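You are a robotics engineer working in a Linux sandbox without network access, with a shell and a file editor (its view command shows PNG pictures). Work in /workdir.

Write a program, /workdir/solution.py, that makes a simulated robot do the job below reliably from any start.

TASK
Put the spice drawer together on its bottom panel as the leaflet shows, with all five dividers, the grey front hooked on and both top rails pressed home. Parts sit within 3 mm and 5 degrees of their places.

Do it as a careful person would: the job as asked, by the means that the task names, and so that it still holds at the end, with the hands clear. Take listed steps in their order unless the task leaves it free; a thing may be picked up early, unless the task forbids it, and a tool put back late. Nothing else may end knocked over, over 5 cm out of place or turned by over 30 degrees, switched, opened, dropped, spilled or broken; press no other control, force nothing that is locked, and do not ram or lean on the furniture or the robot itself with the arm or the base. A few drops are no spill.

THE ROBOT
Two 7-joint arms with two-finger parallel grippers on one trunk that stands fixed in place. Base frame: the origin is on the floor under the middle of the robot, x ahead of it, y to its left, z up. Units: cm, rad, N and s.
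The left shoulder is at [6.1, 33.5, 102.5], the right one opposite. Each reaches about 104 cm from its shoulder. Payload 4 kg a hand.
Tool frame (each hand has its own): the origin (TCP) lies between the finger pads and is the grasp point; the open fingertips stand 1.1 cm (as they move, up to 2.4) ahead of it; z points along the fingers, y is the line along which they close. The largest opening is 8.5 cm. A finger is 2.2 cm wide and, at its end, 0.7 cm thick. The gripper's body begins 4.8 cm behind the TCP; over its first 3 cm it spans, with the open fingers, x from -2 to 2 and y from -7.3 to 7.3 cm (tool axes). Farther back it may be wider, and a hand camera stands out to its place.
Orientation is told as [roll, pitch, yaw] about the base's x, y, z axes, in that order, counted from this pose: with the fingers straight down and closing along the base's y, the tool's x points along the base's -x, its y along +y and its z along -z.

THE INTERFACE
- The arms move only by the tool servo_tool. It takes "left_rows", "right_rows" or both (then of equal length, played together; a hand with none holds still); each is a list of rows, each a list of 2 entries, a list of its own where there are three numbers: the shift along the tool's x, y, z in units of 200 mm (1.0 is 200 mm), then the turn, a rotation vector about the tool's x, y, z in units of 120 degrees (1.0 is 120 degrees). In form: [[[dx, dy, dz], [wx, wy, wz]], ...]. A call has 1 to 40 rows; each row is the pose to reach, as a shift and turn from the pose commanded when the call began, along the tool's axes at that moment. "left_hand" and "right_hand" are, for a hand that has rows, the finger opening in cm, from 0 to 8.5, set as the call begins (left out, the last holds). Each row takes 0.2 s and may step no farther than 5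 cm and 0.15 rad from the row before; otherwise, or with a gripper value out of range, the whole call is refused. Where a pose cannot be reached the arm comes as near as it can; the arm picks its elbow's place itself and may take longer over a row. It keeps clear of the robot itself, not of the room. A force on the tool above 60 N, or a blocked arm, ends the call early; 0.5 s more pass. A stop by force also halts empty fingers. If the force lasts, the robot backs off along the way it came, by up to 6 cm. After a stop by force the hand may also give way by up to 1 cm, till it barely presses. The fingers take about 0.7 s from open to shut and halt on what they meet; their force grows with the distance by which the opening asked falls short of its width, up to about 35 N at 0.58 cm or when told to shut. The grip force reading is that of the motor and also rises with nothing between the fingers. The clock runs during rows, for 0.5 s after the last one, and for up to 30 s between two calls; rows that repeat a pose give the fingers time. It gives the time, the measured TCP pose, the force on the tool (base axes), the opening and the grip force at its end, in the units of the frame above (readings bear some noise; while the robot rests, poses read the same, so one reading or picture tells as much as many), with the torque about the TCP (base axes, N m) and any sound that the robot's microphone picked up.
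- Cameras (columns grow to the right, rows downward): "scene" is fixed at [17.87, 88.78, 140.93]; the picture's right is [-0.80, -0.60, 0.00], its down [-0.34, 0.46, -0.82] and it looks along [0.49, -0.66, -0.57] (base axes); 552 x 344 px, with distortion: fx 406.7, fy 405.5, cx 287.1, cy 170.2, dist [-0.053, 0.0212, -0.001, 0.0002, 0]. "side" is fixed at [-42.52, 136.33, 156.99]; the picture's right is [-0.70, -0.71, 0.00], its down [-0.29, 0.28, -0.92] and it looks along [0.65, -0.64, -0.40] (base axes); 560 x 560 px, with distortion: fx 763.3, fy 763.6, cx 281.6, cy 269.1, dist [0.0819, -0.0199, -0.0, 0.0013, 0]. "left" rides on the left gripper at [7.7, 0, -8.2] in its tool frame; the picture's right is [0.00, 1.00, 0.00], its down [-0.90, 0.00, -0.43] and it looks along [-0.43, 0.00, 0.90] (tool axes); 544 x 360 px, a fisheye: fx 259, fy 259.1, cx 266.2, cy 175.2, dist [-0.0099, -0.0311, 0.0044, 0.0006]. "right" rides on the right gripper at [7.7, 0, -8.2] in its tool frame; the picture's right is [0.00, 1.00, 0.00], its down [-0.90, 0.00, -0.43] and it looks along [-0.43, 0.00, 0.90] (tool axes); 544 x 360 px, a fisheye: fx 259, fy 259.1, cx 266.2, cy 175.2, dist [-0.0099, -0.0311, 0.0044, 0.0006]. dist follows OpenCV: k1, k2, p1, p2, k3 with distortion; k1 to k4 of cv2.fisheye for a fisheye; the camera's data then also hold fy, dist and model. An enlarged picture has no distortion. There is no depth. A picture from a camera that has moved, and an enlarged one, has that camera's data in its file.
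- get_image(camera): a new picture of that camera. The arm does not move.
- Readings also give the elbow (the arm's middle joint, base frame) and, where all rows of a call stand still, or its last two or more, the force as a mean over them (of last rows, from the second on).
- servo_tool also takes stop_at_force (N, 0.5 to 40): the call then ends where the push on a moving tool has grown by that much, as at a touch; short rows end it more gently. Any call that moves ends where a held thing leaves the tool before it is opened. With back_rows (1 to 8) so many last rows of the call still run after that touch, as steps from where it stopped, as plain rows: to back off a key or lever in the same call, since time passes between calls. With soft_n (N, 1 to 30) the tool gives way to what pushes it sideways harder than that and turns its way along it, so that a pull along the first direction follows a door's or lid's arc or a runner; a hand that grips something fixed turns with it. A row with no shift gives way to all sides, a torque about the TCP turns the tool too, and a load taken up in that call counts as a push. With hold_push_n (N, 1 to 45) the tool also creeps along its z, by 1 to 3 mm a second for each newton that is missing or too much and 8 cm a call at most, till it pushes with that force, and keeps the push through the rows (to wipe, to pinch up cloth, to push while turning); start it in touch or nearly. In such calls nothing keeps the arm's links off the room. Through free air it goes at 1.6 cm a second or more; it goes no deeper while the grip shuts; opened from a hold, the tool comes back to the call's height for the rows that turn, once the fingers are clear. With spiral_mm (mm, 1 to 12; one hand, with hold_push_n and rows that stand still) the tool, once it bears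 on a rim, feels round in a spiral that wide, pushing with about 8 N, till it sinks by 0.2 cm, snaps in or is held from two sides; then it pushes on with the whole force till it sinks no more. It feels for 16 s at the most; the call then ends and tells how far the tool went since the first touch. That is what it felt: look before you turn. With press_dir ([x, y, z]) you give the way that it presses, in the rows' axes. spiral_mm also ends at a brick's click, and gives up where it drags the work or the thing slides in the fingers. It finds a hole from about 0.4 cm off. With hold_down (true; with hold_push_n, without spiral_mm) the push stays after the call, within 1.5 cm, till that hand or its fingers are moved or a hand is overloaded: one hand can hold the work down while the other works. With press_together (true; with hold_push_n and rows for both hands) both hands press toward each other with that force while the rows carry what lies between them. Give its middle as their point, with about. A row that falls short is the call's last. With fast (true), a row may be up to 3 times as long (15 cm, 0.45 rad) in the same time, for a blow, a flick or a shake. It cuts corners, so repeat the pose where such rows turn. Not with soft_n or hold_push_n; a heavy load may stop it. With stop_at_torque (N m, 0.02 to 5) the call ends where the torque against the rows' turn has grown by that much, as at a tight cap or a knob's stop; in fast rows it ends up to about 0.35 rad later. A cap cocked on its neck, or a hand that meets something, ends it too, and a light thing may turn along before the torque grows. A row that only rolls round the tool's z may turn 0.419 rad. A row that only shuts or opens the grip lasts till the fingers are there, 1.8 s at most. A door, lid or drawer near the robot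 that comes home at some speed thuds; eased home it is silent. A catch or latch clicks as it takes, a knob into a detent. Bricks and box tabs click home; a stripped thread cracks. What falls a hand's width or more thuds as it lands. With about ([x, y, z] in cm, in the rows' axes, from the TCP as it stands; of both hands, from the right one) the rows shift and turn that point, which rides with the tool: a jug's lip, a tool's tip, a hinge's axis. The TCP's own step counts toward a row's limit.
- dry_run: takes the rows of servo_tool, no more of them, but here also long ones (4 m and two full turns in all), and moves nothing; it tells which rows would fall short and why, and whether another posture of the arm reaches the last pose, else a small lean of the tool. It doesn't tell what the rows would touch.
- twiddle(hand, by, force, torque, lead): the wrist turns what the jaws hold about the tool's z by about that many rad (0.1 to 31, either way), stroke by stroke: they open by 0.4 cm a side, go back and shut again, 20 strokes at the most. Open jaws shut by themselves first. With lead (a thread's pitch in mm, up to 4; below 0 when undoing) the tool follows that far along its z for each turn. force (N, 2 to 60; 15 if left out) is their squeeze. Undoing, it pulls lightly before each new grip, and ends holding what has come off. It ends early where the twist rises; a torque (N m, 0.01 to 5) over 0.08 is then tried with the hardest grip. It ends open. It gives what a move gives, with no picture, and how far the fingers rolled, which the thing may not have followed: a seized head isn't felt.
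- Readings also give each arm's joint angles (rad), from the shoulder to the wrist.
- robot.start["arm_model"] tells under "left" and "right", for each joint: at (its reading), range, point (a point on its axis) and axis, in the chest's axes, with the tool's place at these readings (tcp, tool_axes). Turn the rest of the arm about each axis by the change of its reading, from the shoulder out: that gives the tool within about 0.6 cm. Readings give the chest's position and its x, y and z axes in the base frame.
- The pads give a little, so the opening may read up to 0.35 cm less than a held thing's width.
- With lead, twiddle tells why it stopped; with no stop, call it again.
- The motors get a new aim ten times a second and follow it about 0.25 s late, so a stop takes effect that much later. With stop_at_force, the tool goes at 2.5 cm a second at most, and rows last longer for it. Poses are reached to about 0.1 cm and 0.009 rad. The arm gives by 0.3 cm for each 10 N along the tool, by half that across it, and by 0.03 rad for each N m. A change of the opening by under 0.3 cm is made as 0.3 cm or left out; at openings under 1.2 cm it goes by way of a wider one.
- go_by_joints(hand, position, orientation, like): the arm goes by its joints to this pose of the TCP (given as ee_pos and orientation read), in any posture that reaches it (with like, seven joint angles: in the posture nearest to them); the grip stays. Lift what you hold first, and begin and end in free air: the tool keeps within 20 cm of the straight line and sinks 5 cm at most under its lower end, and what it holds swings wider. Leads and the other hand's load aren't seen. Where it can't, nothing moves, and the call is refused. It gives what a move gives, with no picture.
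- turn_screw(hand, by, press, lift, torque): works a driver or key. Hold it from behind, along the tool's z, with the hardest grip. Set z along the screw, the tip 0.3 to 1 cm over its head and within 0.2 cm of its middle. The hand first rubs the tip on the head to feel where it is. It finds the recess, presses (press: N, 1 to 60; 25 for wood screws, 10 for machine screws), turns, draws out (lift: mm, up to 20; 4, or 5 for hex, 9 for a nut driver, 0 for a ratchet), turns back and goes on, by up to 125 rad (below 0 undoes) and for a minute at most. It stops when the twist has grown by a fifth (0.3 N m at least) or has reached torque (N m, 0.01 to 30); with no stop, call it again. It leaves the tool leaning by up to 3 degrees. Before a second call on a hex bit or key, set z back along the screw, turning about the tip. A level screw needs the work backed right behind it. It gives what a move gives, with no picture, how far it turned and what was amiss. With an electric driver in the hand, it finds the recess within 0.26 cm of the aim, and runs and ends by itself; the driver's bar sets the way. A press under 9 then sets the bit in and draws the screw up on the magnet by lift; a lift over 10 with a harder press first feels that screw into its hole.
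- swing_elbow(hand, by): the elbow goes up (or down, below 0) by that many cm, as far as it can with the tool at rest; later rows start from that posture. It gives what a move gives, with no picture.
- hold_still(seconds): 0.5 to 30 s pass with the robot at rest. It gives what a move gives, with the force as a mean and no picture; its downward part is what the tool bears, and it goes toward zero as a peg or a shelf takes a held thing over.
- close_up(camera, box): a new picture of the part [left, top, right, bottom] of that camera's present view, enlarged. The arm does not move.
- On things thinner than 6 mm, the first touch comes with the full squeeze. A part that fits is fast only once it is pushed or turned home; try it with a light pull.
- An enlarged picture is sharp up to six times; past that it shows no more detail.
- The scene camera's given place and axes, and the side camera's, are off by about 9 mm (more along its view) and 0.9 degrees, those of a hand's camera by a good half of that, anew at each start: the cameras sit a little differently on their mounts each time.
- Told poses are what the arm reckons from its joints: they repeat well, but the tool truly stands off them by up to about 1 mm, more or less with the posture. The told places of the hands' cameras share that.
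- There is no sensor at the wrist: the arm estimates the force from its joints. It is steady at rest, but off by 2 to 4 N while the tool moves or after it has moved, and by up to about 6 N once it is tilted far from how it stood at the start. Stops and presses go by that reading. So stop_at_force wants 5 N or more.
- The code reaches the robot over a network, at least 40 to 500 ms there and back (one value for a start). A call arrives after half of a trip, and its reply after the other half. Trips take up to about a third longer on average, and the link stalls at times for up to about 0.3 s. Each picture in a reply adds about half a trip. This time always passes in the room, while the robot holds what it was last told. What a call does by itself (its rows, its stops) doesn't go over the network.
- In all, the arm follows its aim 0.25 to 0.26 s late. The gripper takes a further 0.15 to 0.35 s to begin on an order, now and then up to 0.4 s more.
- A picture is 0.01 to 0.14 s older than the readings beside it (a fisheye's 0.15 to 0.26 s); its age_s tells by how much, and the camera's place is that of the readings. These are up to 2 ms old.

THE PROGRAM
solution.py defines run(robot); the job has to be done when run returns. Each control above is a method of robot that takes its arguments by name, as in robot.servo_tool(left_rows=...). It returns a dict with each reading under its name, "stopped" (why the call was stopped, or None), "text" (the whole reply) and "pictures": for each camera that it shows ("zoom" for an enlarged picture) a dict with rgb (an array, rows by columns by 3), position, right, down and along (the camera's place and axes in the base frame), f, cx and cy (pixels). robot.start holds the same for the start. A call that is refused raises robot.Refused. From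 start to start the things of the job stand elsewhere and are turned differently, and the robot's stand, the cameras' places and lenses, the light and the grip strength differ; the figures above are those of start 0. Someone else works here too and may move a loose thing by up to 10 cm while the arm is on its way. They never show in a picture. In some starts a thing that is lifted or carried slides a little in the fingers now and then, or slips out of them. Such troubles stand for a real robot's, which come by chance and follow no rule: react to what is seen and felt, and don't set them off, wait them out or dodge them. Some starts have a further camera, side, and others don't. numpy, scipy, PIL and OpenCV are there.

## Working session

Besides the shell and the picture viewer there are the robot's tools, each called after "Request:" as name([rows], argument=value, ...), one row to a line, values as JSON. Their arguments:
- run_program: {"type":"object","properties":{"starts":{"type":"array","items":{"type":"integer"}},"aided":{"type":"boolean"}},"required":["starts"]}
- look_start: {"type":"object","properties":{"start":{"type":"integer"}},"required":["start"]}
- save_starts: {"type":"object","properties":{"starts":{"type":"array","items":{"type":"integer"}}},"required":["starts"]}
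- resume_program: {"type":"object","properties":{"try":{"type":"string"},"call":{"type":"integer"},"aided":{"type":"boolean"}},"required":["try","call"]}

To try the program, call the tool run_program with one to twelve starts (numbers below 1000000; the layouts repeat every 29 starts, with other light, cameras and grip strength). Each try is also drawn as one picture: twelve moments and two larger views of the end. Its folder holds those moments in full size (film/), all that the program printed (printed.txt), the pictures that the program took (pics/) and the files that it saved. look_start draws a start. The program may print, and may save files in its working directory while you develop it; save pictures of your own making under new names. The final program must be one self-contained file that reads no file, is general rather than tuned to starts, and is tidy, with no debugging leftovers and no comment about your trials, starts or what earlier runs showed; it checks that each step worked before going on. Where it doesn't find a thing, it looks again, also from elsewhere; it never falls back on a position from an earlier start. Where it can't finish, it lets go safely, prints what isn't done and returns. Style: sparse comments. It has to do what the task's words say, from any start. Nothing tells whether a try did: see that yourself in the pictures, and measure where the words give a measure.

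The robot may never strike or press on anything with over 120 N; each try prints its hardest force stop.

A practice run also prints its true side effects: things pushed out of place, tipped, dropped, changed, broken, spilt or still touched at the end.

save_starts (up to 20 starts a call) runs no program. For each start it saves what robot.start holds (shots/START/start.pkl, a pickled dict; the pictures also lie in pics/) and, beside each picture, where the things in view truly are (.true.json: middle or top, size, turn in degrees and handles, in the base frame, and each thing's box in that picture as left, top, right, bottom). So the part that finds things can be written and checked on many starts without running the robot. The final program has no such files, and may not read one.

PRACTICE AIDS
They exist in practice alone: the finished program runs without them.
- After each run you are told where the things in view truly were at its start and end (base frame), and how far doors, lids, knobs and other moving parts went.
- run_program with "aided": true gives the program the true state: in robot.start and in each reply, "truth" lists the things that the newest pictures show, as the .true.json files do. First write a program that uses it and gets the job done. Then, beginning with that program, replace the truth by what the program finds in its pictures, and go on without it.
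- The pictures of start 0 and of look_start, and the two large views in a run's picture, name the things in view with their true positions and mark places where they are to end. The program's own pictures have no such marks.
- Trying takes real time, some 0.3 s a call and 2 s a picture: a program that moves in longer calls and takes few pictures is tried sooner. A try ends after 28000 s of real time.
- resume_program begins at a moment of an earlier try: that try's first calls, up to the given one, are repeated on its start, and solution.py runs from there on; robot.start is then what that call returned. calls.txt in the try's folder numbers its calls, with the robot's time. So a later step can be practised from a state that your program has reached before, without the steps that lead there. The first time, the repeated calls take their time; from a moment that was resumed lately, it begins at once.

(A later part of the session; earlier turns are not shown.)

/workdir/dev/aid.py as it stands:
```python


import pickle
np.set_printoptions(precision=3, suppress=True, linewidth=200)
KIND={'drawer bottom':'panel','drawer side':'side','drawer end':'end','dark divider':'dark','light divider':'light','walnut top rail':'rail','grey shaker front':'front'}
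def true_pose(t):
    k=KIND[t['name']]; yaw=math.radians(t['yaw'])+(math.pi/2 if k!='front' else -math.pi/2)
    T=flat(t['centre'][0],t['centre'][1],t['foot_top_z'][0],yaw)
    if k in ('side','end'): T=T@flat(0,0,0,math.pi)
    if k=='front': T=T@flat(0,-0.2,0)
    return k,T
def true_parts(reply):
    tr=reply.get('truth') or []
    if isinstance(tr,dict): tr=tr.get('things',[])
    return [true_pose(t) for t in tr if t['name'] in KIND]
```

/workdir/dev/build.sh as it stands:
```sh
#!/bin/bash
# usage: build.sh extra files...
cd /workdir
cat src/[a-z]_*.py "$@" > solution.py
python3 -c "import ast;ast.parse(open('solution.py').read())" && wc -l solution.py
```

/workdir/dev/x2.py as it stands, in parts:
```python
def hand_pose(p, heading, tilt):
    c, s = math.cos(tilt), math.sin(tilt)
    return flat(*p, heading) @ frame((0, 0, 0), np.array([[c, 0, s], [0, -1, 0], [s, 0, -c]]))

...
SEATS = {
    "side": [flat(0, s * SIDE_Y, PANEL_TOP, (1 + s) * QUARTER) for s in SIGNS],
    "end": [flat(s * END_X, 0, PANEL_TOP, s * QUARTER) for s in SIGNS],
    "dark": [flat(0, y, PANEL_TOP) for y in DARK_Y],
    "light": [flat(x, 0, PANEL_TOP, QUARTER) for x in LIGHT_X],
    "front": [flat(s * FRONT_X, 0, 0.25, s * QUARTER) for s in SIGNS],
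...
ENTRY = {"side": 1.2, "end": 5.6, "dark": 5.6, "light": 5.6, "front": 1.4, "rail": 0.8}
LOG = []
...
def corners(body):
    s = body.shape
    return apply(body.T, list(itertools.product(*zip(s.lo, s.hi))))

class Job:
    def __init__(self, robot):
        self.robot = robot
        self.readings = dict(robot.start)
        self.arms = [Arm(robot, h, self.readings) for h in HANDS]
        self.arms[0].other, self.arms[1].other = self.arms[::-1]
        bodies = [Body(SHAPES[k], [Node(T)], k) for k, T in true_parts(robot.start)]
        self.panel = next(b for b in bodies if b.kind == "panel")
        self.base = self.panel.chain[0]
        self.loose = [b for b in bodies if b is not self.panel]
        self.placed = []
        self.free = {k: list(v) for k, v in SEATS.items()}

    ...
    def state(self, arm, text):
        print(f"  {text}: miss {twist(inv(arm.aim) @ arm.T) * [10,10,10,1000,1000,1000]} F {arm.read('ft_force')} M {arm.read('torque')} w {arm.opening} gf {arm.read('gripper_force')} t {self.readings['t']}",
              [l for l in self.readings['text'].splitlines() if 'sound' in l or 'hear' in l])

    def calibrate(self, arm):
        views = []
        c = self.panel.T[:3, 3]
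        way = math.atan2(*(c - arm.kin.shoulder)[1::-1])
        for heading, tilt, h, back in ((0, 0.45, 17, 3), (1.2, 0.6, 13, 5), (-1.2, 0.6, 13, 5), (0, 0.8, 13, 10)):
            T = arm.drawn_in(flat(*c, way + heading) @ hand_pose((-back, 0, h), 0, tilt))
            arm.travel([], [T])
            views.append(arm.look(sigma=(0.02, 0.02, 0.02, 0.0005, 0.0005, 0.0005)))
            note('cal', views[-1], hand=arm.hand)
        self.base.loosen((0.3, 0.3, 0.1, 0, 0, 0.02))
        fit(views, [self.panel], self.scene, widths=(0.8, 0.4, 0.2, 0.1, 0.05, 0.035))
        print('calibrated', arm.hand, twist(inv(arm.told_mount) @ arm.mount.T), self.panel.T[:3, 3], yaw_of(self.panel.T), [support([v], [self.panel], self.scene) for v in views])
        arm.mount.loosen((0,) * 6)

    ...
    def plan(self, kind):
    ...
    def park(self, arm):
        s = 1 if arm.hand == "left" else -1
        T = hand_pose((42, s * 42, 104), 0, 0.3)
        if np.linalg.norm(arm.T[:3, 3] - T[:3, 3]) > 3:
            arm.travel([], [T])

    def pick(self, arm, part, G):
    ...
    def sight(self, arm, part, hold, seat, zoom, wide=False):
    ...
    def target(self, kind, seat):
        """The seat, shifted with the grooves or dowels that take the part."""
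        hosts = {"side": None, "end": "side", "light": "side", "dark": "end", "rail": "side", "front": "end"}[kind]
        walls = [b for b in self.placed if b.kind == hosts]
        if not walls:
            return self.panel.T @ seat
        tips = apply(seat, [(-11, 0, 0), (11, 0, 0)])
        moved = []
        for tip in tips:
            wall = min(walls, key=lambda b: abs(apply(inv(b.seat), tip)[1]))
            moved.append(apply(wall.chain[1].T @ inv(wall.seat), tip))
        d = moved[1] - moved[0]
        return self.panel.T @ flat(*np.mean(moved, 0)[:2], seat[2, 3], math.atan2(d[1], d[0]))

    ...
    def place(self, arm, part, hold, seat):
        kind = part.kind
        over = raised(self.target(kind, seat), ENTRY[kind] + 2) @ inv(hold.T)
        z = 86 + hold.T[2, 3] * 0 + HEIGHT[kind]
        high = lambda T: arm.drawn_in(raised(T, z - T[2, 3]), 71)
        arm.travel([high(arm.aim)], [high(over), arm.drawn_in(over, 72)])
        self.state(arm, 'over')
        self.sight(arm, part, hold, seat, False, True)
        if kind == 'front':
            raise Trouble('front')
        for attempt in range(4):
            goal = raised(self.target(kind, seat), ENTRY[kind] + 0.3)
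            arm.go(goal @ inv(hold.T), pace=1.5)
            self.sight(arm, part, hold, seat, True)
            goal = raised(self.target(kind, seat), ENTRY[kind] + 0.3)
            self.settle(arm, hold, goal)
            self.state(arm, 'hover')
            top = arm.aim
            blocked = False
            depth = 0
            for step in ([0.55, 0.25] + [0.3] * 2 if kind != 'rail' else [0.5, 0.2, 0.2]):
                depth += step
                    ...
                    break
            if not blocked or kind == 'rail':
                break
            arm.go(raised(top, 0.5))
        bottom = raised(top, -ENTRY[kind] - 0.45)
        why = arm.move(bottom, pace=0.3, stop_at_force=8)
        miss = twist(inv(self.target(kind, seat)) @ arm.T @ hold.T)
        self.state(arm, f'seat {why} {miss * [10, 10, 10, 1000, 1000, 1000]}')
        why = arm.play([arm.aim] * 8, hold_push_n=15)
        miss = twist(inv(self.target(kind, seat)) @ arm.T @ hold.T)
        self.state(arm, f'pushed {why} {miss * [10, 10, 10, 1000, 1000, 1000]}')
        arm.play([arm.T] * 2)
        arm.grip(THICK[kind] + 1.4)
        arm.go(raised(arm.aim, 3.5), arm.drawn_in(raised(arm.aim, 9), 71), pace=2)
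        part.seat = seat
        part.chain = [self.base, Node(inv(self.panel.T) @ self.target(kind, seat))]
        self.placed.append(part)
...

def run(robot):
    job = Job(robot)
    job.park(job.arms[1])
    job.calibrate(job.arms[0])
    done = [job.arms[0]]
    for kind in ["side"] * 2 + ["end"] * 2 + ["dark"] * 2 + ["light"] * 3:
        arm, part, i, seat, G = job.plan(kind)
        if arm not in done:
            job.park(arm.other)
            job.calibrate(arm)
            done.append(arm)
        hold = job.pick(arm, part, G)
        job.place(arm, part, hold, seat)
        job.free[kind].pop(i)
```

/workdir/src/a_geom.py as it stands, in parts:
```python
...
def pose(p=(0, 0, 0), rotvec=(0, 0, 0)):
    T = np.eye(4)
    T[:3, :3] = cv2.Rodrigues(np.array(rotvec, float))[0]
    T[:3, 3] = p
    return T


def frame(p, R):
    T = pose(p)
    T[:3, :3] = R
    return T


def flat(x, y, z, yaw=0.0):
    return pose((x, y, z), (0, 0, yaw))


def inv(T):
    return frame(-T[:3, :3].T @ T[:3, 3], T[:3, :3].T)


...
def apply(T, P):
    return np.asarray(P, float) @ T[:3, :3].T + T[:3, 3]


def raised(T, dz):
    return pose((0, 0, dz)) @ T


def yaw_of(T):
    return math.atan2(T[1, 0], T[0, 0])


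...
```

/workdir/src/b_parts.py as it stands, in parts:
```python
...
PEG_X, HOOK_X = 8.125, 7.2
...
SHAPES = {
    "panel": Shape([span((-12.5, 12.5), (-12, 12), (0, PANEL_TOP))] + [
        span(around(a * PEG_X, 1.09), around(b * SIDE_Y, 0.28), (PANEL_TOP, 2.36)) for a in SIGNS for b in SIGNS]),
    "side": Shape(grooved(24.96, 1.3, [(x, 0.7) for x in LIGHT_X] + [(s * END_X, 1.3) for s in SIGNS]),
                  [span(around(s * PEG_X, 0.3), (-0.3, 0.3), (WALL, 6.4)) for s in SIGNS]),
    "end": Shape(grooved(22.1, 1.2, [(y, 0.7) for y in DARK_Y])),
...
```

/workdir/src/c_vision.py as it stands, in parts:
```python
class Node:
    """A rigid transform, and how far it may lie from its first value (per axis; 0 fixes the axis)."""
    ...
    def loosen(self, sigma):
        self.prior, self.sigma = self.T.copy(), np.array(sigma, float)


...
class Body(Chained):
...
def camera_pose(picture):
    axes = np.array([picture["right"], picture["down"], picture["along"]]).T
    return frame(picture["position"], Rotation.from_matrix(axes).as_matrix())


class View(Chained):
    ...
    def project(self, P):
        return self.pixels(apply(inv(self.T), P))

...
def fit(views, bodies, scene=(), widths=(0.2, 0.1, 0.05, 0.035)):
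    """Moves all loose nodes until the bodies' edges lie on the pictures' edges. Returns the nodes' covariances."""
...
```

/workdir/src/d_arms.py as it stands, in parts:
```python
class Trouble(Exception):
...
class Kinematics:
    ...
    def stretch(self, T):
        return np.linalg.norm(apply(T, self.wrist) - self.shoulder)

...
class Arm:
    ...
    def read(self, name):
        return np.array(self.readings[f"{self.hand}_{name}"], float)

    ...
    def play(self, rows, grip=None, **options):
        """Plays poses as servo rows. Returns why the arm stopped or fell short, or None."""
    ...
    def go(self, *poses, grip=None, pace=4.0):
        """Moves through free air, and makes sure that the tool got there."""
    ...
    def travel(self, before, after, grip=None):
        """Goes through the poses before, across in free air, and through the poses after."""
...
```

View /workdir/view/m.png

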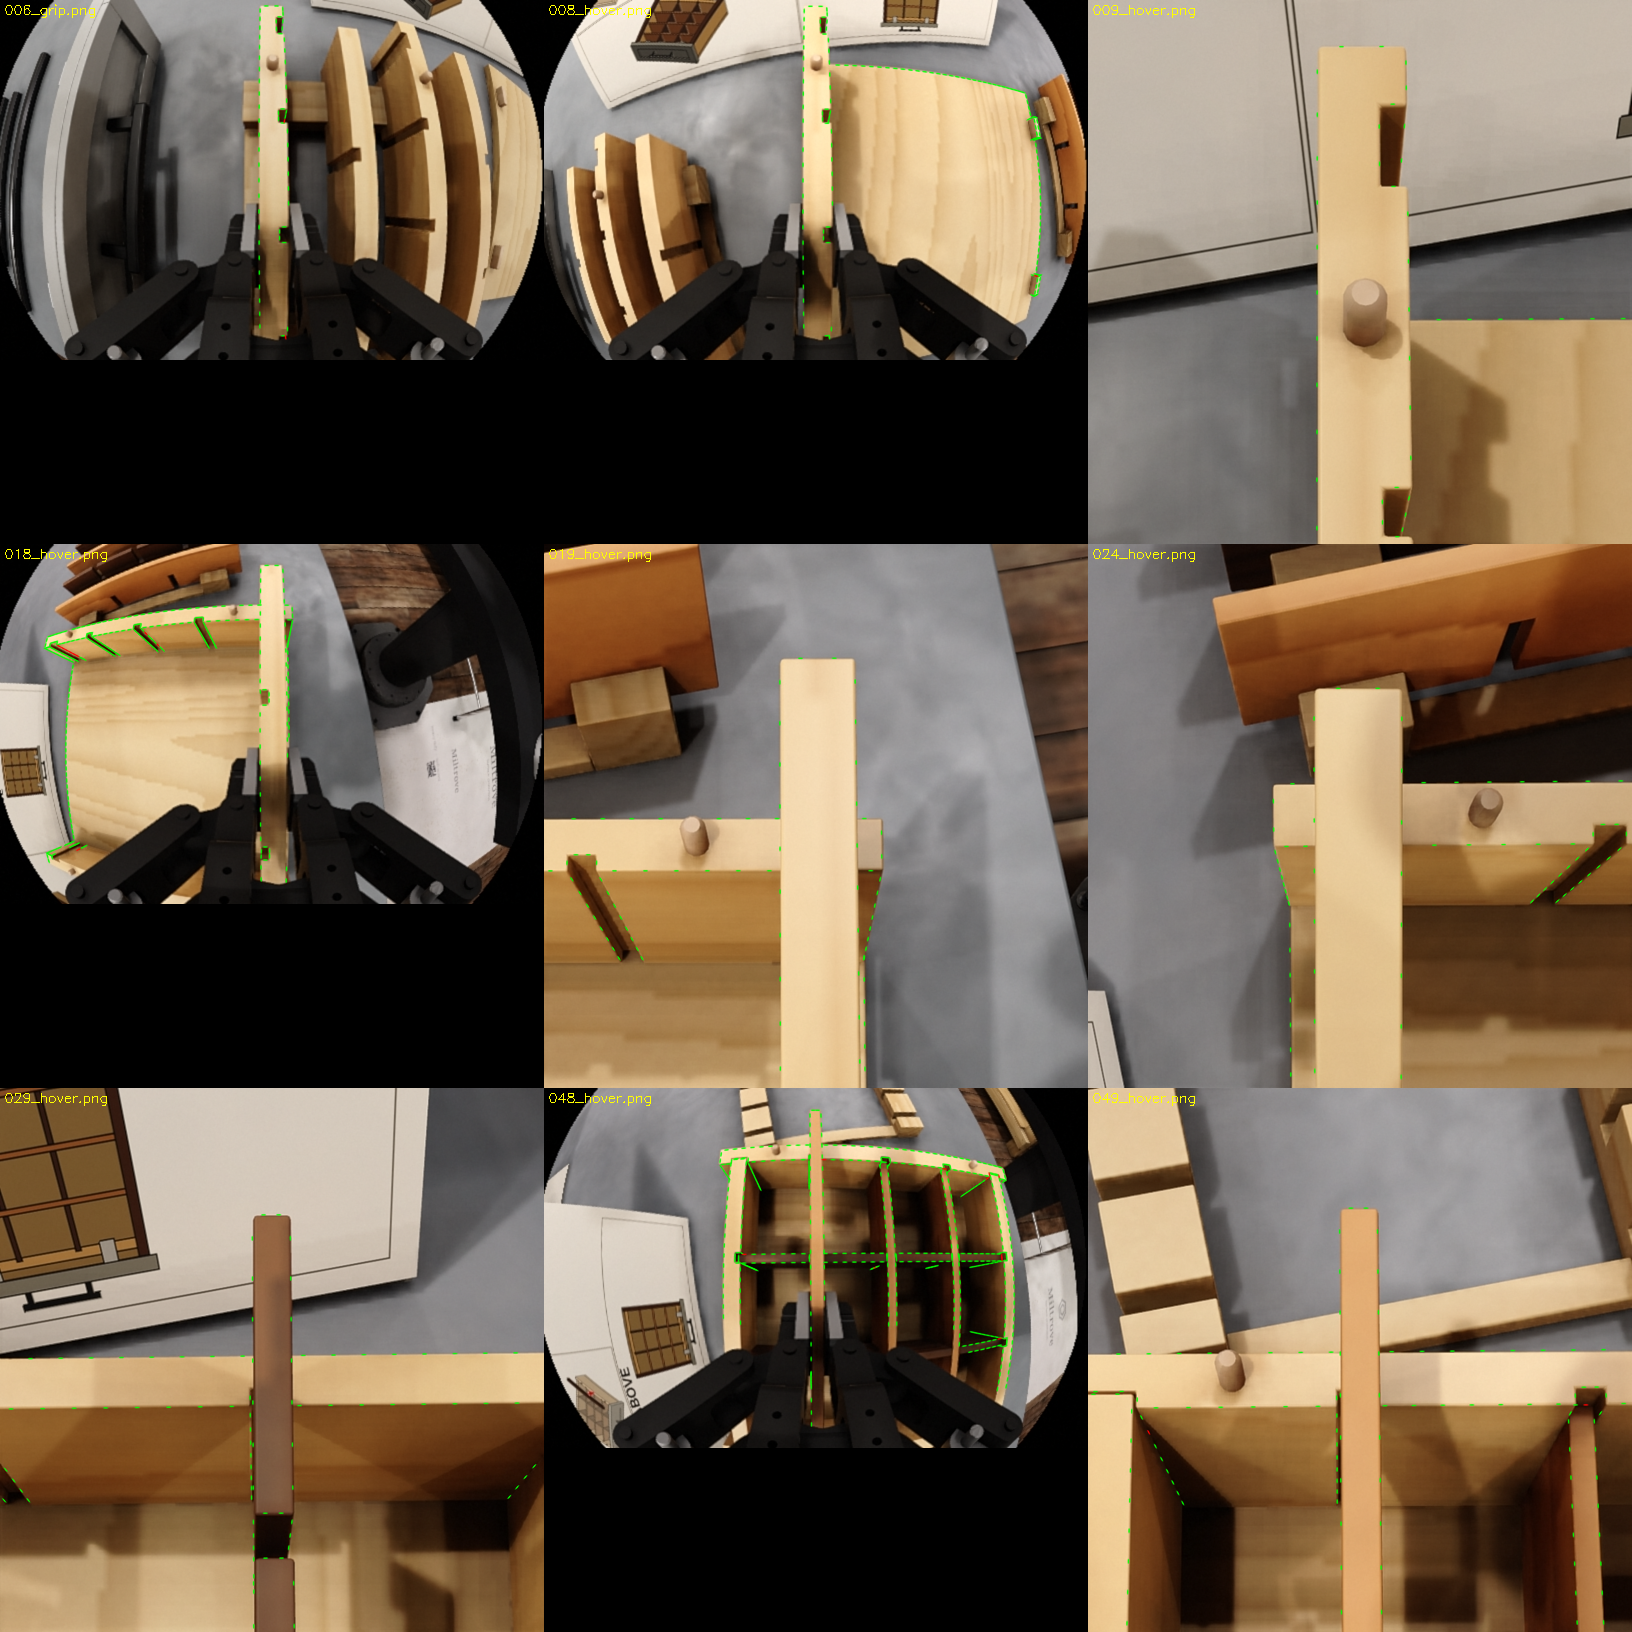

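```bash
cd /workdir; python3 - <<'EOF'
src=open('dev/x2.py').read()
src=src[:src.index('def run(robot):')]
src=src.replace("""        if kind == 'front':
            raise Trouble('front')
""","""        if kind == 'front':
            out = lambda dz, d: raised(self.target(kind, seat), dz) @ pose((0, -d, 0)) @ inv(hold.T)
            arm.go(out(ENTRY[kind] + 0.5, 0.4), pace=1.5)
            self.sight(arm, part, hold, seat, False)
            self.zoom(part)
""").replace("""        over = raised(self.target(kind, seat), ENTRY[kind] + 2) @ inv(hold.T)
""","""        over = raised(self.target(kind, seat), ENTRY[kind] + 2) @ inv(hold.T)
        if kind == 'front':
            over = raised(self.target(kind, seat), 7.6) @ pose((0, -0.6, 0)) @ inv(hold.T)
""").replace("""        if not walls:
            return self.panel.T @ seat
""","""        if not walls:
            return self.panel.T @ seat
        if kind in ('front', 'rail'):
            wall = min(walls, key=lambda b: np.linalg.norm(b.seat[:2, 3] - seat[:2, 3]))
            return wall.T @ inv(wall.seat) @ seat
""").replace("arm.play([arm.aim] * 8, hold_push_n=15)","arm.play([arm.aim] * 8, hold_push_n=10, press_dir=(-arm.aim[2, :3]).tolist())")
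src=src.replace("""        bodies = [Body(SHAPES[k], [Node(T)], k) for k, T in true_parts(robot.start)]""","""        bodies = [Body(SHAPES[k], [Node(T)], k) for k, T in true_parts(robot.start)]""")
src+='''
    def zoom(self, part):
        for cam in ('scene', 'side'):
            v = View(self.robot.start['pictures'][cam], [Node(camera_pose(self.robot.start['pictures'][cam]))])
            uv = v.project(corners(part))
            box = [int(a) for a in (*np.maximum(uv.min(0) - 10, 0), *np.minimum(uv.max(0) + 10, v.size))]
            p = self.robot.close_up(camera=cam, box=box)['pictures']['zoom']
            LOG.append(dict(name=cam, picture=p))
            cv2.imwrite(f'{len(LOG):03d}_{cam}.png', p['rgb'][:, :, ::-1])

    def press(self, arm, part):
        for x in (-PEG_X, PEG_X):
            p = apply(part.T, (x, 0, 1.27))
            T = hand_pose(p + [0, 0, 2.38], yaw_of(arm.T), 0)
            print('press stretch', arm.kin.stretch(T))
            arm.go(raised(T, 3), grip=0)
            arm.go(raised(T, 1))
            for force in (10, 20, 30, 45):
                why = arm.play([arm.aim] * 10, hold_push_n=force)
                self.state(arm, f'press {force} {why} {arm.T[:3, 3] - T[:3, 3]}')
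                print([l for l in self.readings['text'].splitlines() if not l.startswith(('left_', 'right_', 'chest', 'left j', 't:'))])
            arm.go(raised(T, 3))
            r = self.robot.get_image(camera='scene')
            print([(t['name'], t['centre'], t['yaw'], t['tilt'], t['foot_top_z']) for t in r['truth'] if 'rail' in t['name']])


class Proxy:
    def __init__(self, robot, start):
        self.robot, self.start = robot, start
    def __getattr__(self, name):
        return getattr(self.robot, name)


def run(robot):
    now = robot.start
    print(list(now))
    start = pickle.load(open('/workdir/shots/1/start.pkl', 'rb'))
    start['truth'] = robot.get_image(camera='scene')['truth']
    print([t['name'] for t in start['truth']])
    job = Job(Proxy(robot, start))
    job.readings.update(robot.hold_still(seconds=0.5))
    for arm in job.arms:
        arm.aim = arm.T
    job.loose = [b for b in job.loose if b.kind in ('front', 'rail')]
    for kind in ('side', 'end', 'dark', 'light'):
        for seat in SEATS[kind]:
            b = Body(SHAPES[kind], [job.base, Node(seat)], kind)
            b.seat = seat
            job.placed.append(b)
    job.base.T = flat(64.5, 19.5, 74, -0.172)
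    job.arms[0].mount.T = job.arms[0].told_mount @ pose([-0.247, 0.289, -0.392], [0.007, 0, 0.004])
    job.arms[0].mount.loosen((0,) * 6)
    done = [job.arms[0]]
    for kind in ["front", "rail", "rail"]:
        arm, part, i, seat, G = job.plan(kind)
        if arm not in done:
            job.park(arm.other)
            job.calibrate(arm)
            done.append(arm)
        hold = job.pick(arm, part, G)
        job.place(arm, part, hold, seat)
        job.zoom(part)
        if kind == 'rail':
            job.press(arm, part)
        job.free[kind].pop(i)
'''
src=src.replace("""fit(views, [self.panel], self.scene, widths=(0.8""","""fit(views, [self.panel] + self.placed, self.scene, widths=(0.8""").replace("(0, 0.45, 17, 3), (1.2, 0.6, 13, 5), (-1.2, 0.6, 13, 5), (0, 0.8, 13, 10)","(0, 0.45, 20, 3), (1.2, 0.6, 16, 5), (-1.2, 0.6, 16, 5), (0, 0.8, 16, 10)")
open('dev/x3.py','w').write(src)
EOF
dev/build.sh dev/aid.py dev/x3.py
```

```text
922 solution.py
```

Request:
resume_program(try="011_start1", call=320, aided=true)

```text
start 1: the program ran to its end; ended at 821 s after 166 calls; force stops 0; side effects: none; picture: runs/012_start1/film.png
truly, at the start (base frame, cm): drawer bottom middle [64.2, 19.6, 75.2], turned -100.0 degrees; drawer side middle [61.6, 53.1, 78.0], turned -87.0 degrees; drawer end middle [61.8, 48.8, 77.6], turned 93.0 degrees; dark divider middle [64.3, -2.6, 77.3], turned -89.0 degrees; drawer side middle [62.0, 44.4, 78.0], turned 93.0 degrees; drawer end middle [62.2, 40.1, 77.6], turned -87.0 degrees; dark divider middle [64.5, -10.0, 77.3], turned -89.0 degrees; light divider middle [64.2, 1.1, 77.3], turned -89.0 degrees; light divider middle [64.4, -6.3, 77.3], turned -89.0 degrees; light divider middle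 [64.6, -13.7, 77.3], turned -89.0 degrees; grey shaker front middle [63.3, 63.8, 78.4], turned 93.0 degrees; walnut top rail middle [60.5, -18.9, 74.6], turned -88.0 degrees; walnut top rail middle [62.4, -28.2, 74.6], turned -116.0 degrees; divider rack middle [64.4, -6.3, 75.1], turned -89.0 degrees; maple clamping caul middle [65.2, -63.3, 90.4], turned 89.0 degrees; board rack middle [61.9, 46.6, 75.1], turned -87.0 degrees
truly, at the end (base frame, cm): drawer bottom middle [65.0, 19.4, 75.2], turned -100.0 degrees; drawer side middle [66.9, 30.6, 78.4], turned -100.0 degrees; drawer end middle [54.2, 21.3, 78.0], turned -10.0 degrees; dark divider middle [64.4, 15.8, 77.7], turned -100.0 degrees; drawer side middle [63.1, 8.2, 78.4], turned 80.0 degrees; drawer end middle [75.8, 17.6, 78.0], turned 170.0 degrees; dark divider middle [65.6, 22.9, 77.7], turned -100.0 degrees; light divider middle [65.0, 19.4, 77.7], turned 170.0 degrees; light divider middle [59.7, 20.3, 77.7], turned 170.0 degrees; light divider middle [70.3, 18.5, 77.7], turned 170.0 degrees; grey shaker front middle [51.9, 21.7, 78.5], turned -10.0 degrees; walnut top rail middle [63.1, 8.2, 81.5], turned -100.0 degrees; walnut top rail middle [66.9, 30.6, 81.5], turned -100.0 degrees; drawer leaflet middle [90.0, 29.3, 87.3], turned -89.0 degrees; board rack middle [61.9, 46.6, 75.1], turned -87.0 degrees; maple clamping caul middle [65.2, -63.3, 90.4], turned 89.0 degrees
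 [ 1.98   0.747 -1.65  -0.812  5.146 -1.952] F [ 1.1 -2.   2.9] M [ 0.41 -0.13  0.14] w 1.27 gf 29.0 t 772.1 []
  pushed None [ 0.324 -0.355 -0.083 -2.381 -7.868 -2.586]: miss [0. 0. 0. 0. 0. 0.] F [-2.  -3.1  9.2] M [ 0.6  -0.3   0.32] w 1.27 gf 29.0 t 774.6 ['heard: snap']
  truth [('drawer bottom', [64.9, 19.4, 75.2], -100.0, 0, [74.0, 76.4]), ('drawer side', [66.7, 30.6, 78.4], -99.0, 0, [75.2, 81.6]), ('drawer end', [54.1, 21.2, 78.0], -10.0, 1, [75.2, 80.8]), ('dark divider', [64.3, 15.8, 77.7], -100.0, 0, [75.2, 80.2]), ('drawer side', [63.0, 8.2, 78.4], 80.0, 0, [75.2, 81.6]), ('drawer end', [75.6, 17.6, 78.0], 170.0, 0, [75.2, 80.8]), ('dark divider', [65.5, 22.9, 77.7], -100.0, 0, [75.2, 80.2]), ('light divider', [64.9, 19.4, 77.7], 170.0, 0, [75.2, 80.2]), ('light divider', [59.5, 20.3, 77.7], 170.0, 0, [75.2, 80.2]), ('light divider', [70.2, 18.5, 77.7], 170.0, 0, [75.2, 80.2]), ('grey shaker front', [51.7, 21.7, 78.5], -10.0, 2, [74.0, 83.0]), ('walnut top rail', [63.0, 8.2, 81.5], -100.0, 0, [80.8, 82.1]), ('walnut top rail', [66.7, 30.6, 81.5], -99.0, 0, [80.8, 82.1])]
press stretch 54.21522906004494
  press 10 None [ 0.068 -0.072 -0.038]: miss [0. 0. 0. 0. 0. 0.] F [-3.7  0.2 10.7] M [-0.02 -0.21  0.02] w 0.0 gf 18.8 t 789.8 []
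[]
  press 20 None [ 0.088 -0.082 -0.038]: miss [0. 0. 0. 0. 0. 0.] F [-6.4  0.4 19.2] M [ 0.01 -0.13  0.03] w 0.0 gf 18.6 t 792.6 []
[]
  press 30 None [ 0.108 -0.082 -0.048]: miss [0. 0. 0. 0. 0. 0.] F [-7.3  0.7 30.4] M [0.01 0.01 0.  ] w 0.0 gf 19.6 t 795.5 []
[]
  press 45 None [ 0.128 -0.062 -0.028]: miss [0. 0. 0. 0. 0. 0.] F [-12.    1.5  45.6] M [ 0.    0.18 -0.02] w 0.0 gf 19.0 t 798.4 []
[]
[('walnut top rail', [63.0, 8.2, 81.5], -100.0, 0, [80.8, 82.1]), ('walnut top rail', [66.8, 30.6, 81.5], -99.0, 0, [80.8, 82.1])]
press stretch 69.98498777730558
  press 10 None [-0.073  0.014 -0.031]: miss [0. 0. 0. 0. 0. 0.] F [-3.  -1.6 10. ] M [ 0.25 -0.17  0.05] w 0.0 gf 18.9 t 808.4 []
[]
  press 20 None [-0.043  0.014 -0.031]: miss [0. 0. 0. 0. 0. 0.] F [-6.6 -1.4 19.9] M [ 0.3  -0.04  0.08] w 0.0 gf 19.2 t 811.3 []
[]
  press 30 None [ 0.017 -0.016 -0.041]: miss [0. 0. 0. 0. 0. 0.] F [-10.5  -1.   29.6] M [0.29 0.15 0.04] w 0.0 gf 19.0 t 814.2 []
[]
  press 45 None [ 0.097  0.014 -0.051]: miss [0. 0. 0. 0. 0. 0.] F [-14.4   0.4  44.9] M [0.19 0.48 0.09] w 0.0 gf 19.0 t 817.1 []
[]
[('walnut top rail', [63.1, 8.2, 81.5], -100.0, 0, [80.8, 82.1]), ('walnut top rail', [66.9, 30.6, 81.5], -100.0, 0, [80.8, 82.1])]
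```

```bash
cd /workdir; grep -v "^      " runs/012_start1/printed.txt | cut -c1-260 | head -90; ls runs/012_start1 | tr '\n' ' '
```

```text
['stopped', 'text', 't', 'left_ee_pos', 'left_orientation', 'left_ft_force', 'left_torque', 'left_grip_width', 'left_gripper_force', 'left_joint angles', 'left_elbow', 'right_ee_pos', 'right_orientation', 'right_ft_force', 'right_torque', 'right_grip_width', '
['drawer bottom', 'drawer side', 'drawer end', 'dark divider', 'drawer side', 'drawer end', 'dark divider', 'light divider', 'light divider', 'light divider', 'grey shaker front', 'walnut top rail', 'walnut top rail', 'drawer leaflet', 'divider rack', 'board r
plan front left 0.13 (1, 0.55, 0) [63.31 63.6  74.  ] [-13.45   0.     0.25] [np.float64(50.7), np.float64(51.7), np.float64(49.0), np.float64(49.4)]
  refined [ 0.013  0.032  0.     0.     0.    -0.003] (0.9808016159918496, 106)
  down None: miss [-0.279  0.27  -0.405  3.179  3.007  2.953] F [ 0.1 -1.7 -0.1] M [ 0.25 -0.19  0.07] w 3.6 gf 0.1 t 566.9 []
  shut: miss [-0.122  0.27  -0.661  4.227  3.003  1.249] F [ 0.4 -1.2  0.6] M [ 0.21 -0.31  0.  ] w 1.79 gf 29.0 t 569.4 []
  held [ 0.021 -0.095 -0.084 -0.002  0.003  0.004] (0.9237097548140328, 72)
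  lifted: miss [ 0.258  0.25  -0.34   3.593  2.553  1.062] F [-0.1 -1.2 -2.4] M [ 0.14 -0.47 -0.06] w 1.79 gf 29.4 t 571.7 []
  over: miss [-0.187  0.029  0.505 -4.151 -2.67  -0.082] F [ 2.2 -2.2 -3.3] M [ 0.17  0.32 -0.2 ] w 1.79 gf 28.5 t 578.6 []
  sight base [ 0.07   0.082  0.056 -0.    -0.     0.005] hold [-0.006  0.02   0.003 -0.     0.    -0.001] (0.9541385891765866, 72) (0.9480608291750855, 553)
  sight base [-0.047  0.01  -0.037 -0.     0.     0.001] hold [-0.001  0.007 -0.003  0.     0.    -0.001] (0.9657146175957505, 71) (0.9451843388860984, 535)
  sight base [-0.004 -0.021  0.028 -0.    -0.    -0.002] hold [-0.016 -0.01  -0.014  0.     0.    -0.001] (0.9604095968910499, 118) (0.9449206434447222, 558)
  yaw settled 2 [-0.849 -0.267  0.734 -2.792 -0.157  0.803]
  place settled 4 [-0.08  -0.048  0.034 -2.794 -0.155 -1.197]
  hover: miss [-0.049  0.034 -0.07  -3.005  0.164 -0.452] F [ 1.5 -1.  -4.7] M [-0.07  0.14 -0.16] w 1.79 gf 28.7 t 594.5 []
  probe 0.55 None [ 0.216  0.003 -0.067 -2.794 -0.155 -1.197]: miss [ 0.15  -0.017  0.171 -3.005  0.164 -0.452] F [ 0.9 -0.9 -2.6] M [ 0.02  0.   -0.08] w 1.79 gf 28.8 t 596.2 []
  probe 0.80 None [ 0.086  0.198  0.533 -2.792 -0.157  0.803]: miss [ 0.353 -0.199 -0.408 -1.952  0.161 -2.152] F [ 1.  -0.9 -3.1] M [ 0.01  0.02 -0.02] w 1.79 gf 28.4 t 598.0 []
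  probe 1.10 None [ 0.071  0.297  3.133 -2.792 -0.157  0.803]: miss [ 1.708 -0.305 -2.627 -1.952  0.161 -2.152] F [-0.1 -0.4  3.2] M [ 0.1  -0.03  0.1 ] w 1.79 gf 28.8 t 599.6 []
  sight base [ 0.029  0.03   0.004 -0.    -0.     0.001] hold [-0.008  0.005 -0.003  0.     0.     0.001] (0.9400044814729441, 118) (0.9485543297287782, 553)
  yaw settled 0 [ 0.168 -0.233  0.56  -2.81   0.336 -0.506]
  place settled 1 [ 0.037 -0.038  0.26  -2.809  0.334  1.494]
  hover: miss [ 0.167  0.052 -0.203 -1.501  0.137 -2.084] F [ 1.4 -1.3 -3.1] M [ 0.08  0.24 -0.08] w 1.79 gf 28.9 t 604.6 []
  probe 0.55 None [ 0.251 -0.103  0.16  -2.809  0.334  1.494]: miss [ 0.297  0.117 -0.005 -1.501  0.137 -2.084] F [ 1.8 -0.6 -3.8] M [-0.02  0.32 -0.1 ] w 1.79 gf 28.9 t 606.3 []
  probe 0.80 None [-0.242 -0.187  0.26  -2.809  0.334  1.494]: miss [-0.069  0.202 -0.35  -1.501  0.137 -2.084] F [ 1.4 -0.2 -3.9] M [-0.12  0.14 -0.15] w 1.79 gf 28.5 t 608.0 []
  probe 1.10 None [-0.141 -0.17   2.86  -2.809  0.334  1.494]: miss [ 1.384  0.179 -2.508 -1.501  0.137 -2.084] F [-0.1  0.4  2.6] M [-0.04  0.23 -0.13] w 1.79 gf 28.6 t 609.7 []
  sight base [ 0.006 -0.004  0.008 -0.    -0.    -0.   ] hold [-0.001 -0.002  0.001  0.     0.     0.   ] (0.947449402698385, 118) (0.9562483070428681, 548)
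  yaw settled 0 [-0.172 -0.333 -0.089 -2.913  0.731 -0.05 ]
  place settled 5 [-0.124 -0.02   0.111 -2.913  0.731 -0.05 ]
  hover: miss [-0.047  0.02  -0.159 -2.258 -0.276 -0.892] F [ 1.3 -1.5 -3.1] M [0.11 0.03 0.  ] w 1.79 gf 29.0 t 621.0 []
  probe 0.55 None [ 0.169  0.638 -0.29  -2.913  0.731 -0.05 ]: miss [-0.011 -0.638  0.336 -2.258 -0.276 -0.892] F [ 2.2 -1.3 -2.5] M [ 0.27  0.22 -0.1 ] w 1.79 gf 28.3 t 622.7 []
  probe 0.80 None [-0.37   0.412  0.609 -1.212  0.724  1.003]: miss [ 0.005 -0.242 -0.714 -0.258 -0.277 -0.892] F [ 2.1 -2.6 -3.2] M [ 0.26 -0.09  0.  ] w 1.79 gf 28.6 t 624.4 []
  probe 1.10 None [-0.271  0.273  0.21  -2.912  0.729  1.95 ]: miss [-0.122 -0.258 -0.323 -1.204 -0.279 -2.592] F [ 1.9 -1.5 -3.9] M [ 0.08  0.15 -0.09] w 1.79 gf 29.1 t 626.1 []
  probe 1.40 None [-0.093  0.391  0.01  -2.913  0.731 -0.05 ]: miss [-0.075 -0.391 -0.058 -2.258 -0.276 -0.892] F [ 0.9 -1.4 -2.7] M [ 0.16 -0.07  0.  ] w 1.79 gf 28.7 t 627.8 []
  seat None [-0.177  1.053 -1.191 -1.212  0.724  1.003]: miss [ 0.01  -0.884 -0.357 -0.258 -0.277 -0.892] F [ 1.8 -1.1 -3. ] M [ 0.1   0.17 -0.06] w 1.79 gf 29.0 t 629.1 []
  pushed None [-0.256  1.497 -1.593  4.736  0.684 -0.311]: miss [0. 0. 0. 0. 0. 0.] F [ 0.4 -1.6  6.8] M [ 0.06 -0.07  0.12] w 1.79 gf 29.1 t 631.5 []
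  truth [('drawer bottom', [64.7, 19.5, 75.2], -100.0, 0, [74.0, 76.4]), ('drawer side', [66.7, 30.7, 78.4], -100.0, 0, [75.2, 81.6]), ('drawer end', [54.0, 21.3, 78.0], -10.0, 1, [75.2, 80.8]), ('dark divider', [64.1, 15.9, 77.7], -100.0, 0, [75.2, 80.2]), ('
plan rail left 0.02 (1, 0.55, 0) [ 60.5 -18.9  74. ] [  0.   -11.35   6.8 ] [np.float64(64.6), np.float64(64.9), np.float64(46.2), np.float64(46.5)]
  refined [ 0.02  -0.053  0.     0.    -0.    -0.004] (1.0, 70)
  down None: miss [ 0.159 -0.322  0.29  -4.852 -3.988 -3.532] F [ 0.8 -2.7  0.8] M [ 0.26 -0.27  0.2 ] w 3.16 gf 0.0 t 651.0 []
  shut: miss [-0.025 -0.525  0.412 -9.02  -4.012  3.296] F [ 0.4 -3.8 -0.8] M [ 0.35 -0.49  0.38] w 1.27 gf 29.1 t 653.5 []
  held [ 0.012 -0.07   0.048  0.006 -0.004  0.009] (0.9909892045405002, 50)
  lifted: miss [ 0.309 -0.104 -0.046 -7.667 -3.41   2.802] F [-0.5 -1.6 -1.8] M [ 0.26 -0.36  0.09] w 1.27 gf 28.4 t 655.8 []
  over: miss [ 0.237 -0.184  0.832 -2.546 -1.538 -3.355] F [ 1.2 -1.   0.1] M [ 0.04 -0.15  0.16] w 1.27 gf 28.9 t 659.0 []
  sight base [ 0.185 -0.131 -0.045 -0.     0.    -0.002] hold [ 0.005  0.014  0.001 -0.    -0.    -0.001] (0.975101457294459, 50) (0.9346707120829787, 478)
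  sight base [-0.029  0.032  0.011  0.     0.    -0.001] hold [-0.015 -0.004 -0.008  0.     0.    -0.003] (0.9712852722479103, 70) (0.958693121492109, 497)
  yaw settled 3 [ 0.321  0.801 -0.451 -0.222  0.79  -1.001]
  place settled 5 [-0.016 -0.172 -0.451 -0.222  0.79  -1.001]
  hover: miss [-0.248  0.169  0.379 -0.711 -0.796  0.734] F [ 0.8 -2.4 -0.5] M [ 0.36 -0.34  0.1 ] w 1.27 gf 28.7 t 674.6 []
  probe 0.50 None [ 0.246  0.131 -0.353  1.487  0.787  0.037]: miss [ 0.027 -0.08   0.427  1.289 -0.795  0.734] F [ 0.  -2.7  0.7] M [ 0.35 -0.37  0.27] w 1.27 gf 29.5 t 676.3 []
  probe 0.70 None [ 0.524  0.281 -0.653  1.487  0.787  0.037]: miss [ 0.108 -0.234  0.826  1.289 -0.795  0.734] F [-0.5 -2.3 -0.2] M [ 0.21 -0.37  0.18] w 1.27 gf 29.4 t 678.0 []
  probe 0.90 None [ 0.558  0.03  -0.251 -0.222  0.79  -1.001]: miss [ 0.346 -0.035  0.504 -0.711 -0.796  0.734] F [-0.5 -2.3  0.6] M [ 0.16 -0.38  0.23] w 1.27 gf 28.7 t 679.7 []
  seat None [ 0.614  0.035  0.962 -0.224 -1.211 -0.003]: miss [ 1.75  -0.014 -1.802 -0.191  1.212 -0.103] F [-2.6 -0.8  5.1] M [ 0.13 -0.27  0.09] w 1.27 gf 29.0 t 681.0 []
  pushed None [ 0.786 -0.059  0.876 -1.075 -3.212  1.473]: miss [0. 0. 0. 0. 0. 0.] F [-4.6 -0.1  9.8] M [ 0.17 -0.21  0.12] w 1.27 gf 28.4 t 683.5 []
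  truth [('drawer bottom', [64.7, 19.5, 75.2], -100.0, 0, [74.0, 76.4]), ('drawer side', [66.6, 30.7, 78.4], -100.0, 0, [75.2, 81.6]), ('drawer end', [54.0, 21.3, 78.0], -10.0, 1, [75.2, 80.8]), ('dark divider', [64.1, 15.9, 77.7], -100.0, 0, [75.2, 80.2]), ('
press stretch 55.56522449011512
  press 10 None [ 0.132 -0.003 -0.014]: miss [0. 0. 0. 0. 0. 0.] F [-5.4  1.3 10.3] M [-0.14 -0.43 -0.08] w 0.0 gf 19.6 t 699.4 []
[]
  press 20 None [ 0.142 -0.013 -0.024]: miss [0. 0. 0. 0. 0. 0.] F [-7.   1.8 19.8] M [-0.13 -0.39 -0.08] w 0.0 gf 18.9 t 702.3 []
[]
  press 30 None [ 0.172 -0.033 -0.034]: miss [0. 0. 0. 0. 0. 0.] F [-10.2   3.4  29.8] M [-0.04 -0.27 -0.06] w 0.0 gf 19.0 t 705.2 []
[]
  press 45 None [ 0.222 -0.083 -0.054]: miss [0. 0. 0. 0. 0. 0.] F [-13.6   5.4  44.5] M [ 0.08  0.14 -0.08] w 0.0 gf 19.4 t 708.0 ['heard: snap']
['heard: snap']
[('walnut top rail', [62.9, 8.3, 81.5], -100.0, 0, [80.8, 82.1]), ('walnut top rail', [62.4, -28.2, 74.6], -116.0, 0, [74.0, 75.3])]
press stretch 71.01064559685241
  press 10 None [-0.033 -0.013 -0.071]: miss [0. 0. 0. 0. 0. 0.] F [-3.4  0.7 10.2] M [ 0.11 -0.09  0.14] w 0.0 gf 19.3 t 717.0 []
[]
  press 20 None [-0.013 -0.043 -0.071]: miss [0. 0. 0. 0. 0. 0.] F [-7.   2.1 20. ] M [0.19 0.03 0.18] w 0.0 gf 19.2 t 719.9 []
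[]
  press 30 None [ 0.047 -0.043 -0.091]: miss [0. 0. 0. 0. 0. 0.] F [-9.5  3.  29.1] M [0.21 0.15 0.18] w 0.0 gf 19.5 t 722.8 []
[]
  press 45 None [ 0.117 -0.103 -0.081]: miss [0. 0. 0. 0. 0. 0.] F [-15.1   5.4  44.8] M [0.35 0.4  0.21] w 0.0 gf 18.8 t 725.6 []
[]
[('walnut top rail', [63.0, 8.2, 81.5], -100.0, 0, [80.8, 82.1]), ('walnut top rail', [62.4, -28.2, 74.6], -116.0, 0, [74.0, 75.3])]
plan rail left 0.23 (1, 0.7, 0) [ 62.4 -28.2  74. ] [ 0.   11.35  6.8 ] [np.float64(64.4), np.float64(64.4), np.float64(40.4), np.float64(40.7)]
  refined [ 0.034 -0.023 -0.     0.    -0.     0.011] (0.977984366708239, 64)
  down None: miss [ 0.182  0.938  0.064 -1.421  4.001 -0.681] F [ 0.4 -1.8 -1.2] M [ 0.15 -0.42  0.24] w 3.08 gf 0.1 t 739.7 []
  shut: miss [ 0.025  0.805  0.325 -1.421  4.001 -0.681] F [ 0.3 -1.8 -1.3] M [ 0.12 -0.45  0.25] w 1.27 gf 29.1 t 742.0 []
  held [ 0.009 -0.056  0.004  0.002  0.003  0.001] (0.9987247417490722, 48)
  lifted: miss [ 0.391  0.308  0.144 -1.208  3.401 -0.579] F [ 1.5 -1.8 -2.1] M [ 0.1  -0.34  0.13] w 1.27 gf 28.9 t 744.4 []
  over: miss [-0.273  0.442 -0.556 -1.915  1.045 -5.983] F [-0.1 -1.9 -0.7] M [ 0.46 -0.41  0.33] w 1.27 gf 28.7 t 751.6 []
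  sight base [ 0.189 -0.046  0.     0.     0.     0.008] hold [ 0.003  0.015 -0.002 -0.    -0.    -0.   ] (0.9723864837523616, 49) (0.9719206059425739, 490)
  sight base [-0.006  0.003 -0.005 -0.     0.     0.001] hold [-0.011 -0.012 -0.008  0.     0.001 -0.001] (0.9861077378949716, 69) (0.9727321385669988, 511)
  yaw settled 0 [ 0.054 -0.489  0.258 -3.931 -0.884  0.135]
  place settled 7 [-0.049 -0.194  0.541 -3.945  1.116  0.141]
  hover: miss [ 0.312  0.212 -0.445 -1.524 -0.842 -3.517] F [ 1.6 -2.  -0.5] M [ 0.34 -0.27  0.05] w 1.27 gf 28.2 t 765.6 []
  probe 0.50 None [-0.298 -0.554  0.141 -3.944  1.122 -1.859]: miss [-0.137  0.555 -0.299 -2.818 -0.852 -1.992] F [ 1.  -2.  -0.2] M [ 0.2  -0.18  0.22] w 1.27 gf 29.2 t 767.4 []
  probe 0.70 None [ 0.301 -0.153 -0.442 -3.932 -0.881 -0.865]: miss [-0.109  0.16   0.509 -2.168  1.153 -2.739] F [ 1.7 -1.8  1.2] M [ 0.28 -0.19  0.15] w 1.27 gf 28.6 t 769.1 []
  probe 0.90 None [-0.163 -0.111  0.542 -3.945  1.116  0.141]: miss [ 0.225  0.129 -0.519 -1.524 -0.842 -3.517] F [ 1.2 -2.1  1. ] M [ 0.32 -0.06  0.17] w 1.27 gf 28.7 t 770.8 []
  seat None [ 0.604 -0.686  1.091 -2.388 -4.873 -0.579]: miss [ 1.98   0.747 -1.65  -0.812  5.146 -1.952] F [ 1.1 -2.   2.9] M [ 0.41 -0.13  0.14] w 1.27 gf 29.0 t 772.1 []
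001_pre.png 002_grip.png 003_hover.png 004_hover.png 005_scene.png 006_side.png 007_hover.png 008_hover.png 009_hover.png 010_hover.png 011_hover.png 012_hover.png 013_scene.png 014_side.png 015_pre.png 016_grip.png 017_hover.png 018_hover.png 019_hover.png 020_scene.png 021_side.png 022_pre.png 023_grip.png 024_hover.png 025_hover.png 026_hover.png 027_scene.png 028_side.png calls.txt film film.png log.pkl pics printed.txt solution.py 
```

View /workdir/runs/012_start1/film.png

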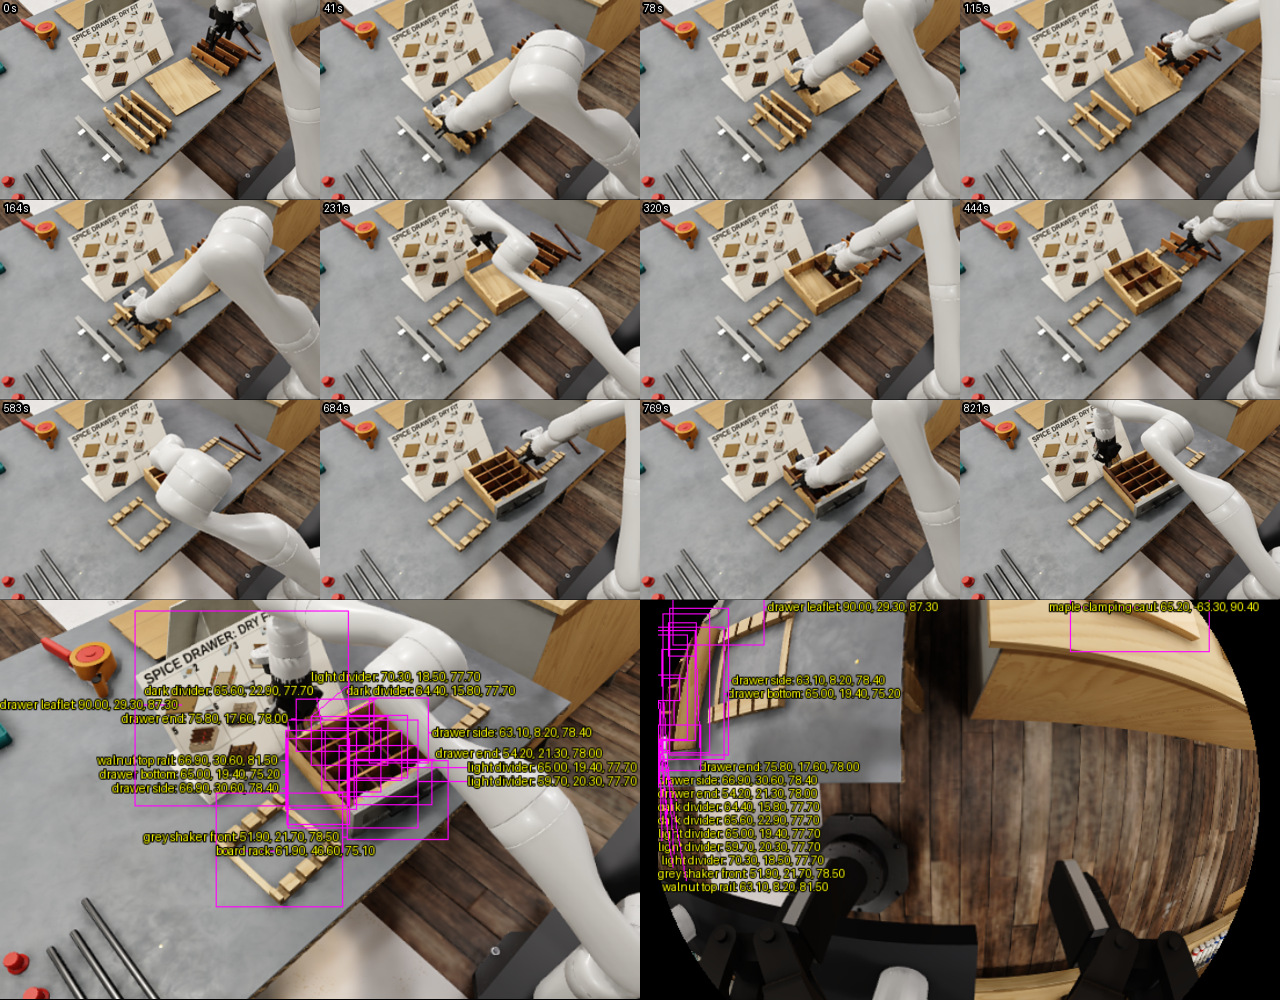

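```bash
cd /workdir; cat > dev/x4.py <<'EOF'

def hand_pose(p, heading, tilt):
    c, s = math.cos(tilt), math.sin(tilt)
    return flat(*p, heading) @ frame((0, 0, 0), np.array([[c, 0, s], [0, -1, 0], [s, 0, -c]]))

def run(robot):
    readings=dict(robot.start)
    L,R=Arm(robot,'left',readings),Arm(robot,'right',readings); L.other,R.other=R,L
    log=[]
    truth={}
    def snap(arm,name):
        r=robot.get_image(camera=arm.hand)
        for t in r['truth']: truth[(t['name'],tuple(t['centre']))]=t
        log.append(dict(name=name,hand=arm.hand,picture=r['pictures'][arm.hand],told=arm.told_mount))
    for t in robot.start['truth']: truth[(t['name'],tuple(t['centre']))]=t
    R.travel([raised(R.aim,104-R.aim[2,3])],[hand_pose((60,-28,100),0,0.55)]); snap(R,'r0')
    L.travel([raised(L.aim,104-L.aim[2,3])],[hand_pose((60,45,100),0,0.55)]); snap(L,'l1')
    R.travel([],[hand_pose((60,-5,100),0,0.55)]); snap(R,'r1')
    R.travel([],[hand_pose((45,-35,104),0,0.55)])
    L.travel([],[hand_pose((70,66,102),0,0.6)]); snap(L,'l2')
    L.travel([],[hand_pose((60,20,100),0,0.55)]); snap(L,'l0')
    pickle.dump(dict(log=log,truth=list(truth.values()),start=robot.start),open('log.pkl','wb'))
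EOF
dev/build.sh dev/aid.py dev/x4.py
```

```text
641 solution.py
```

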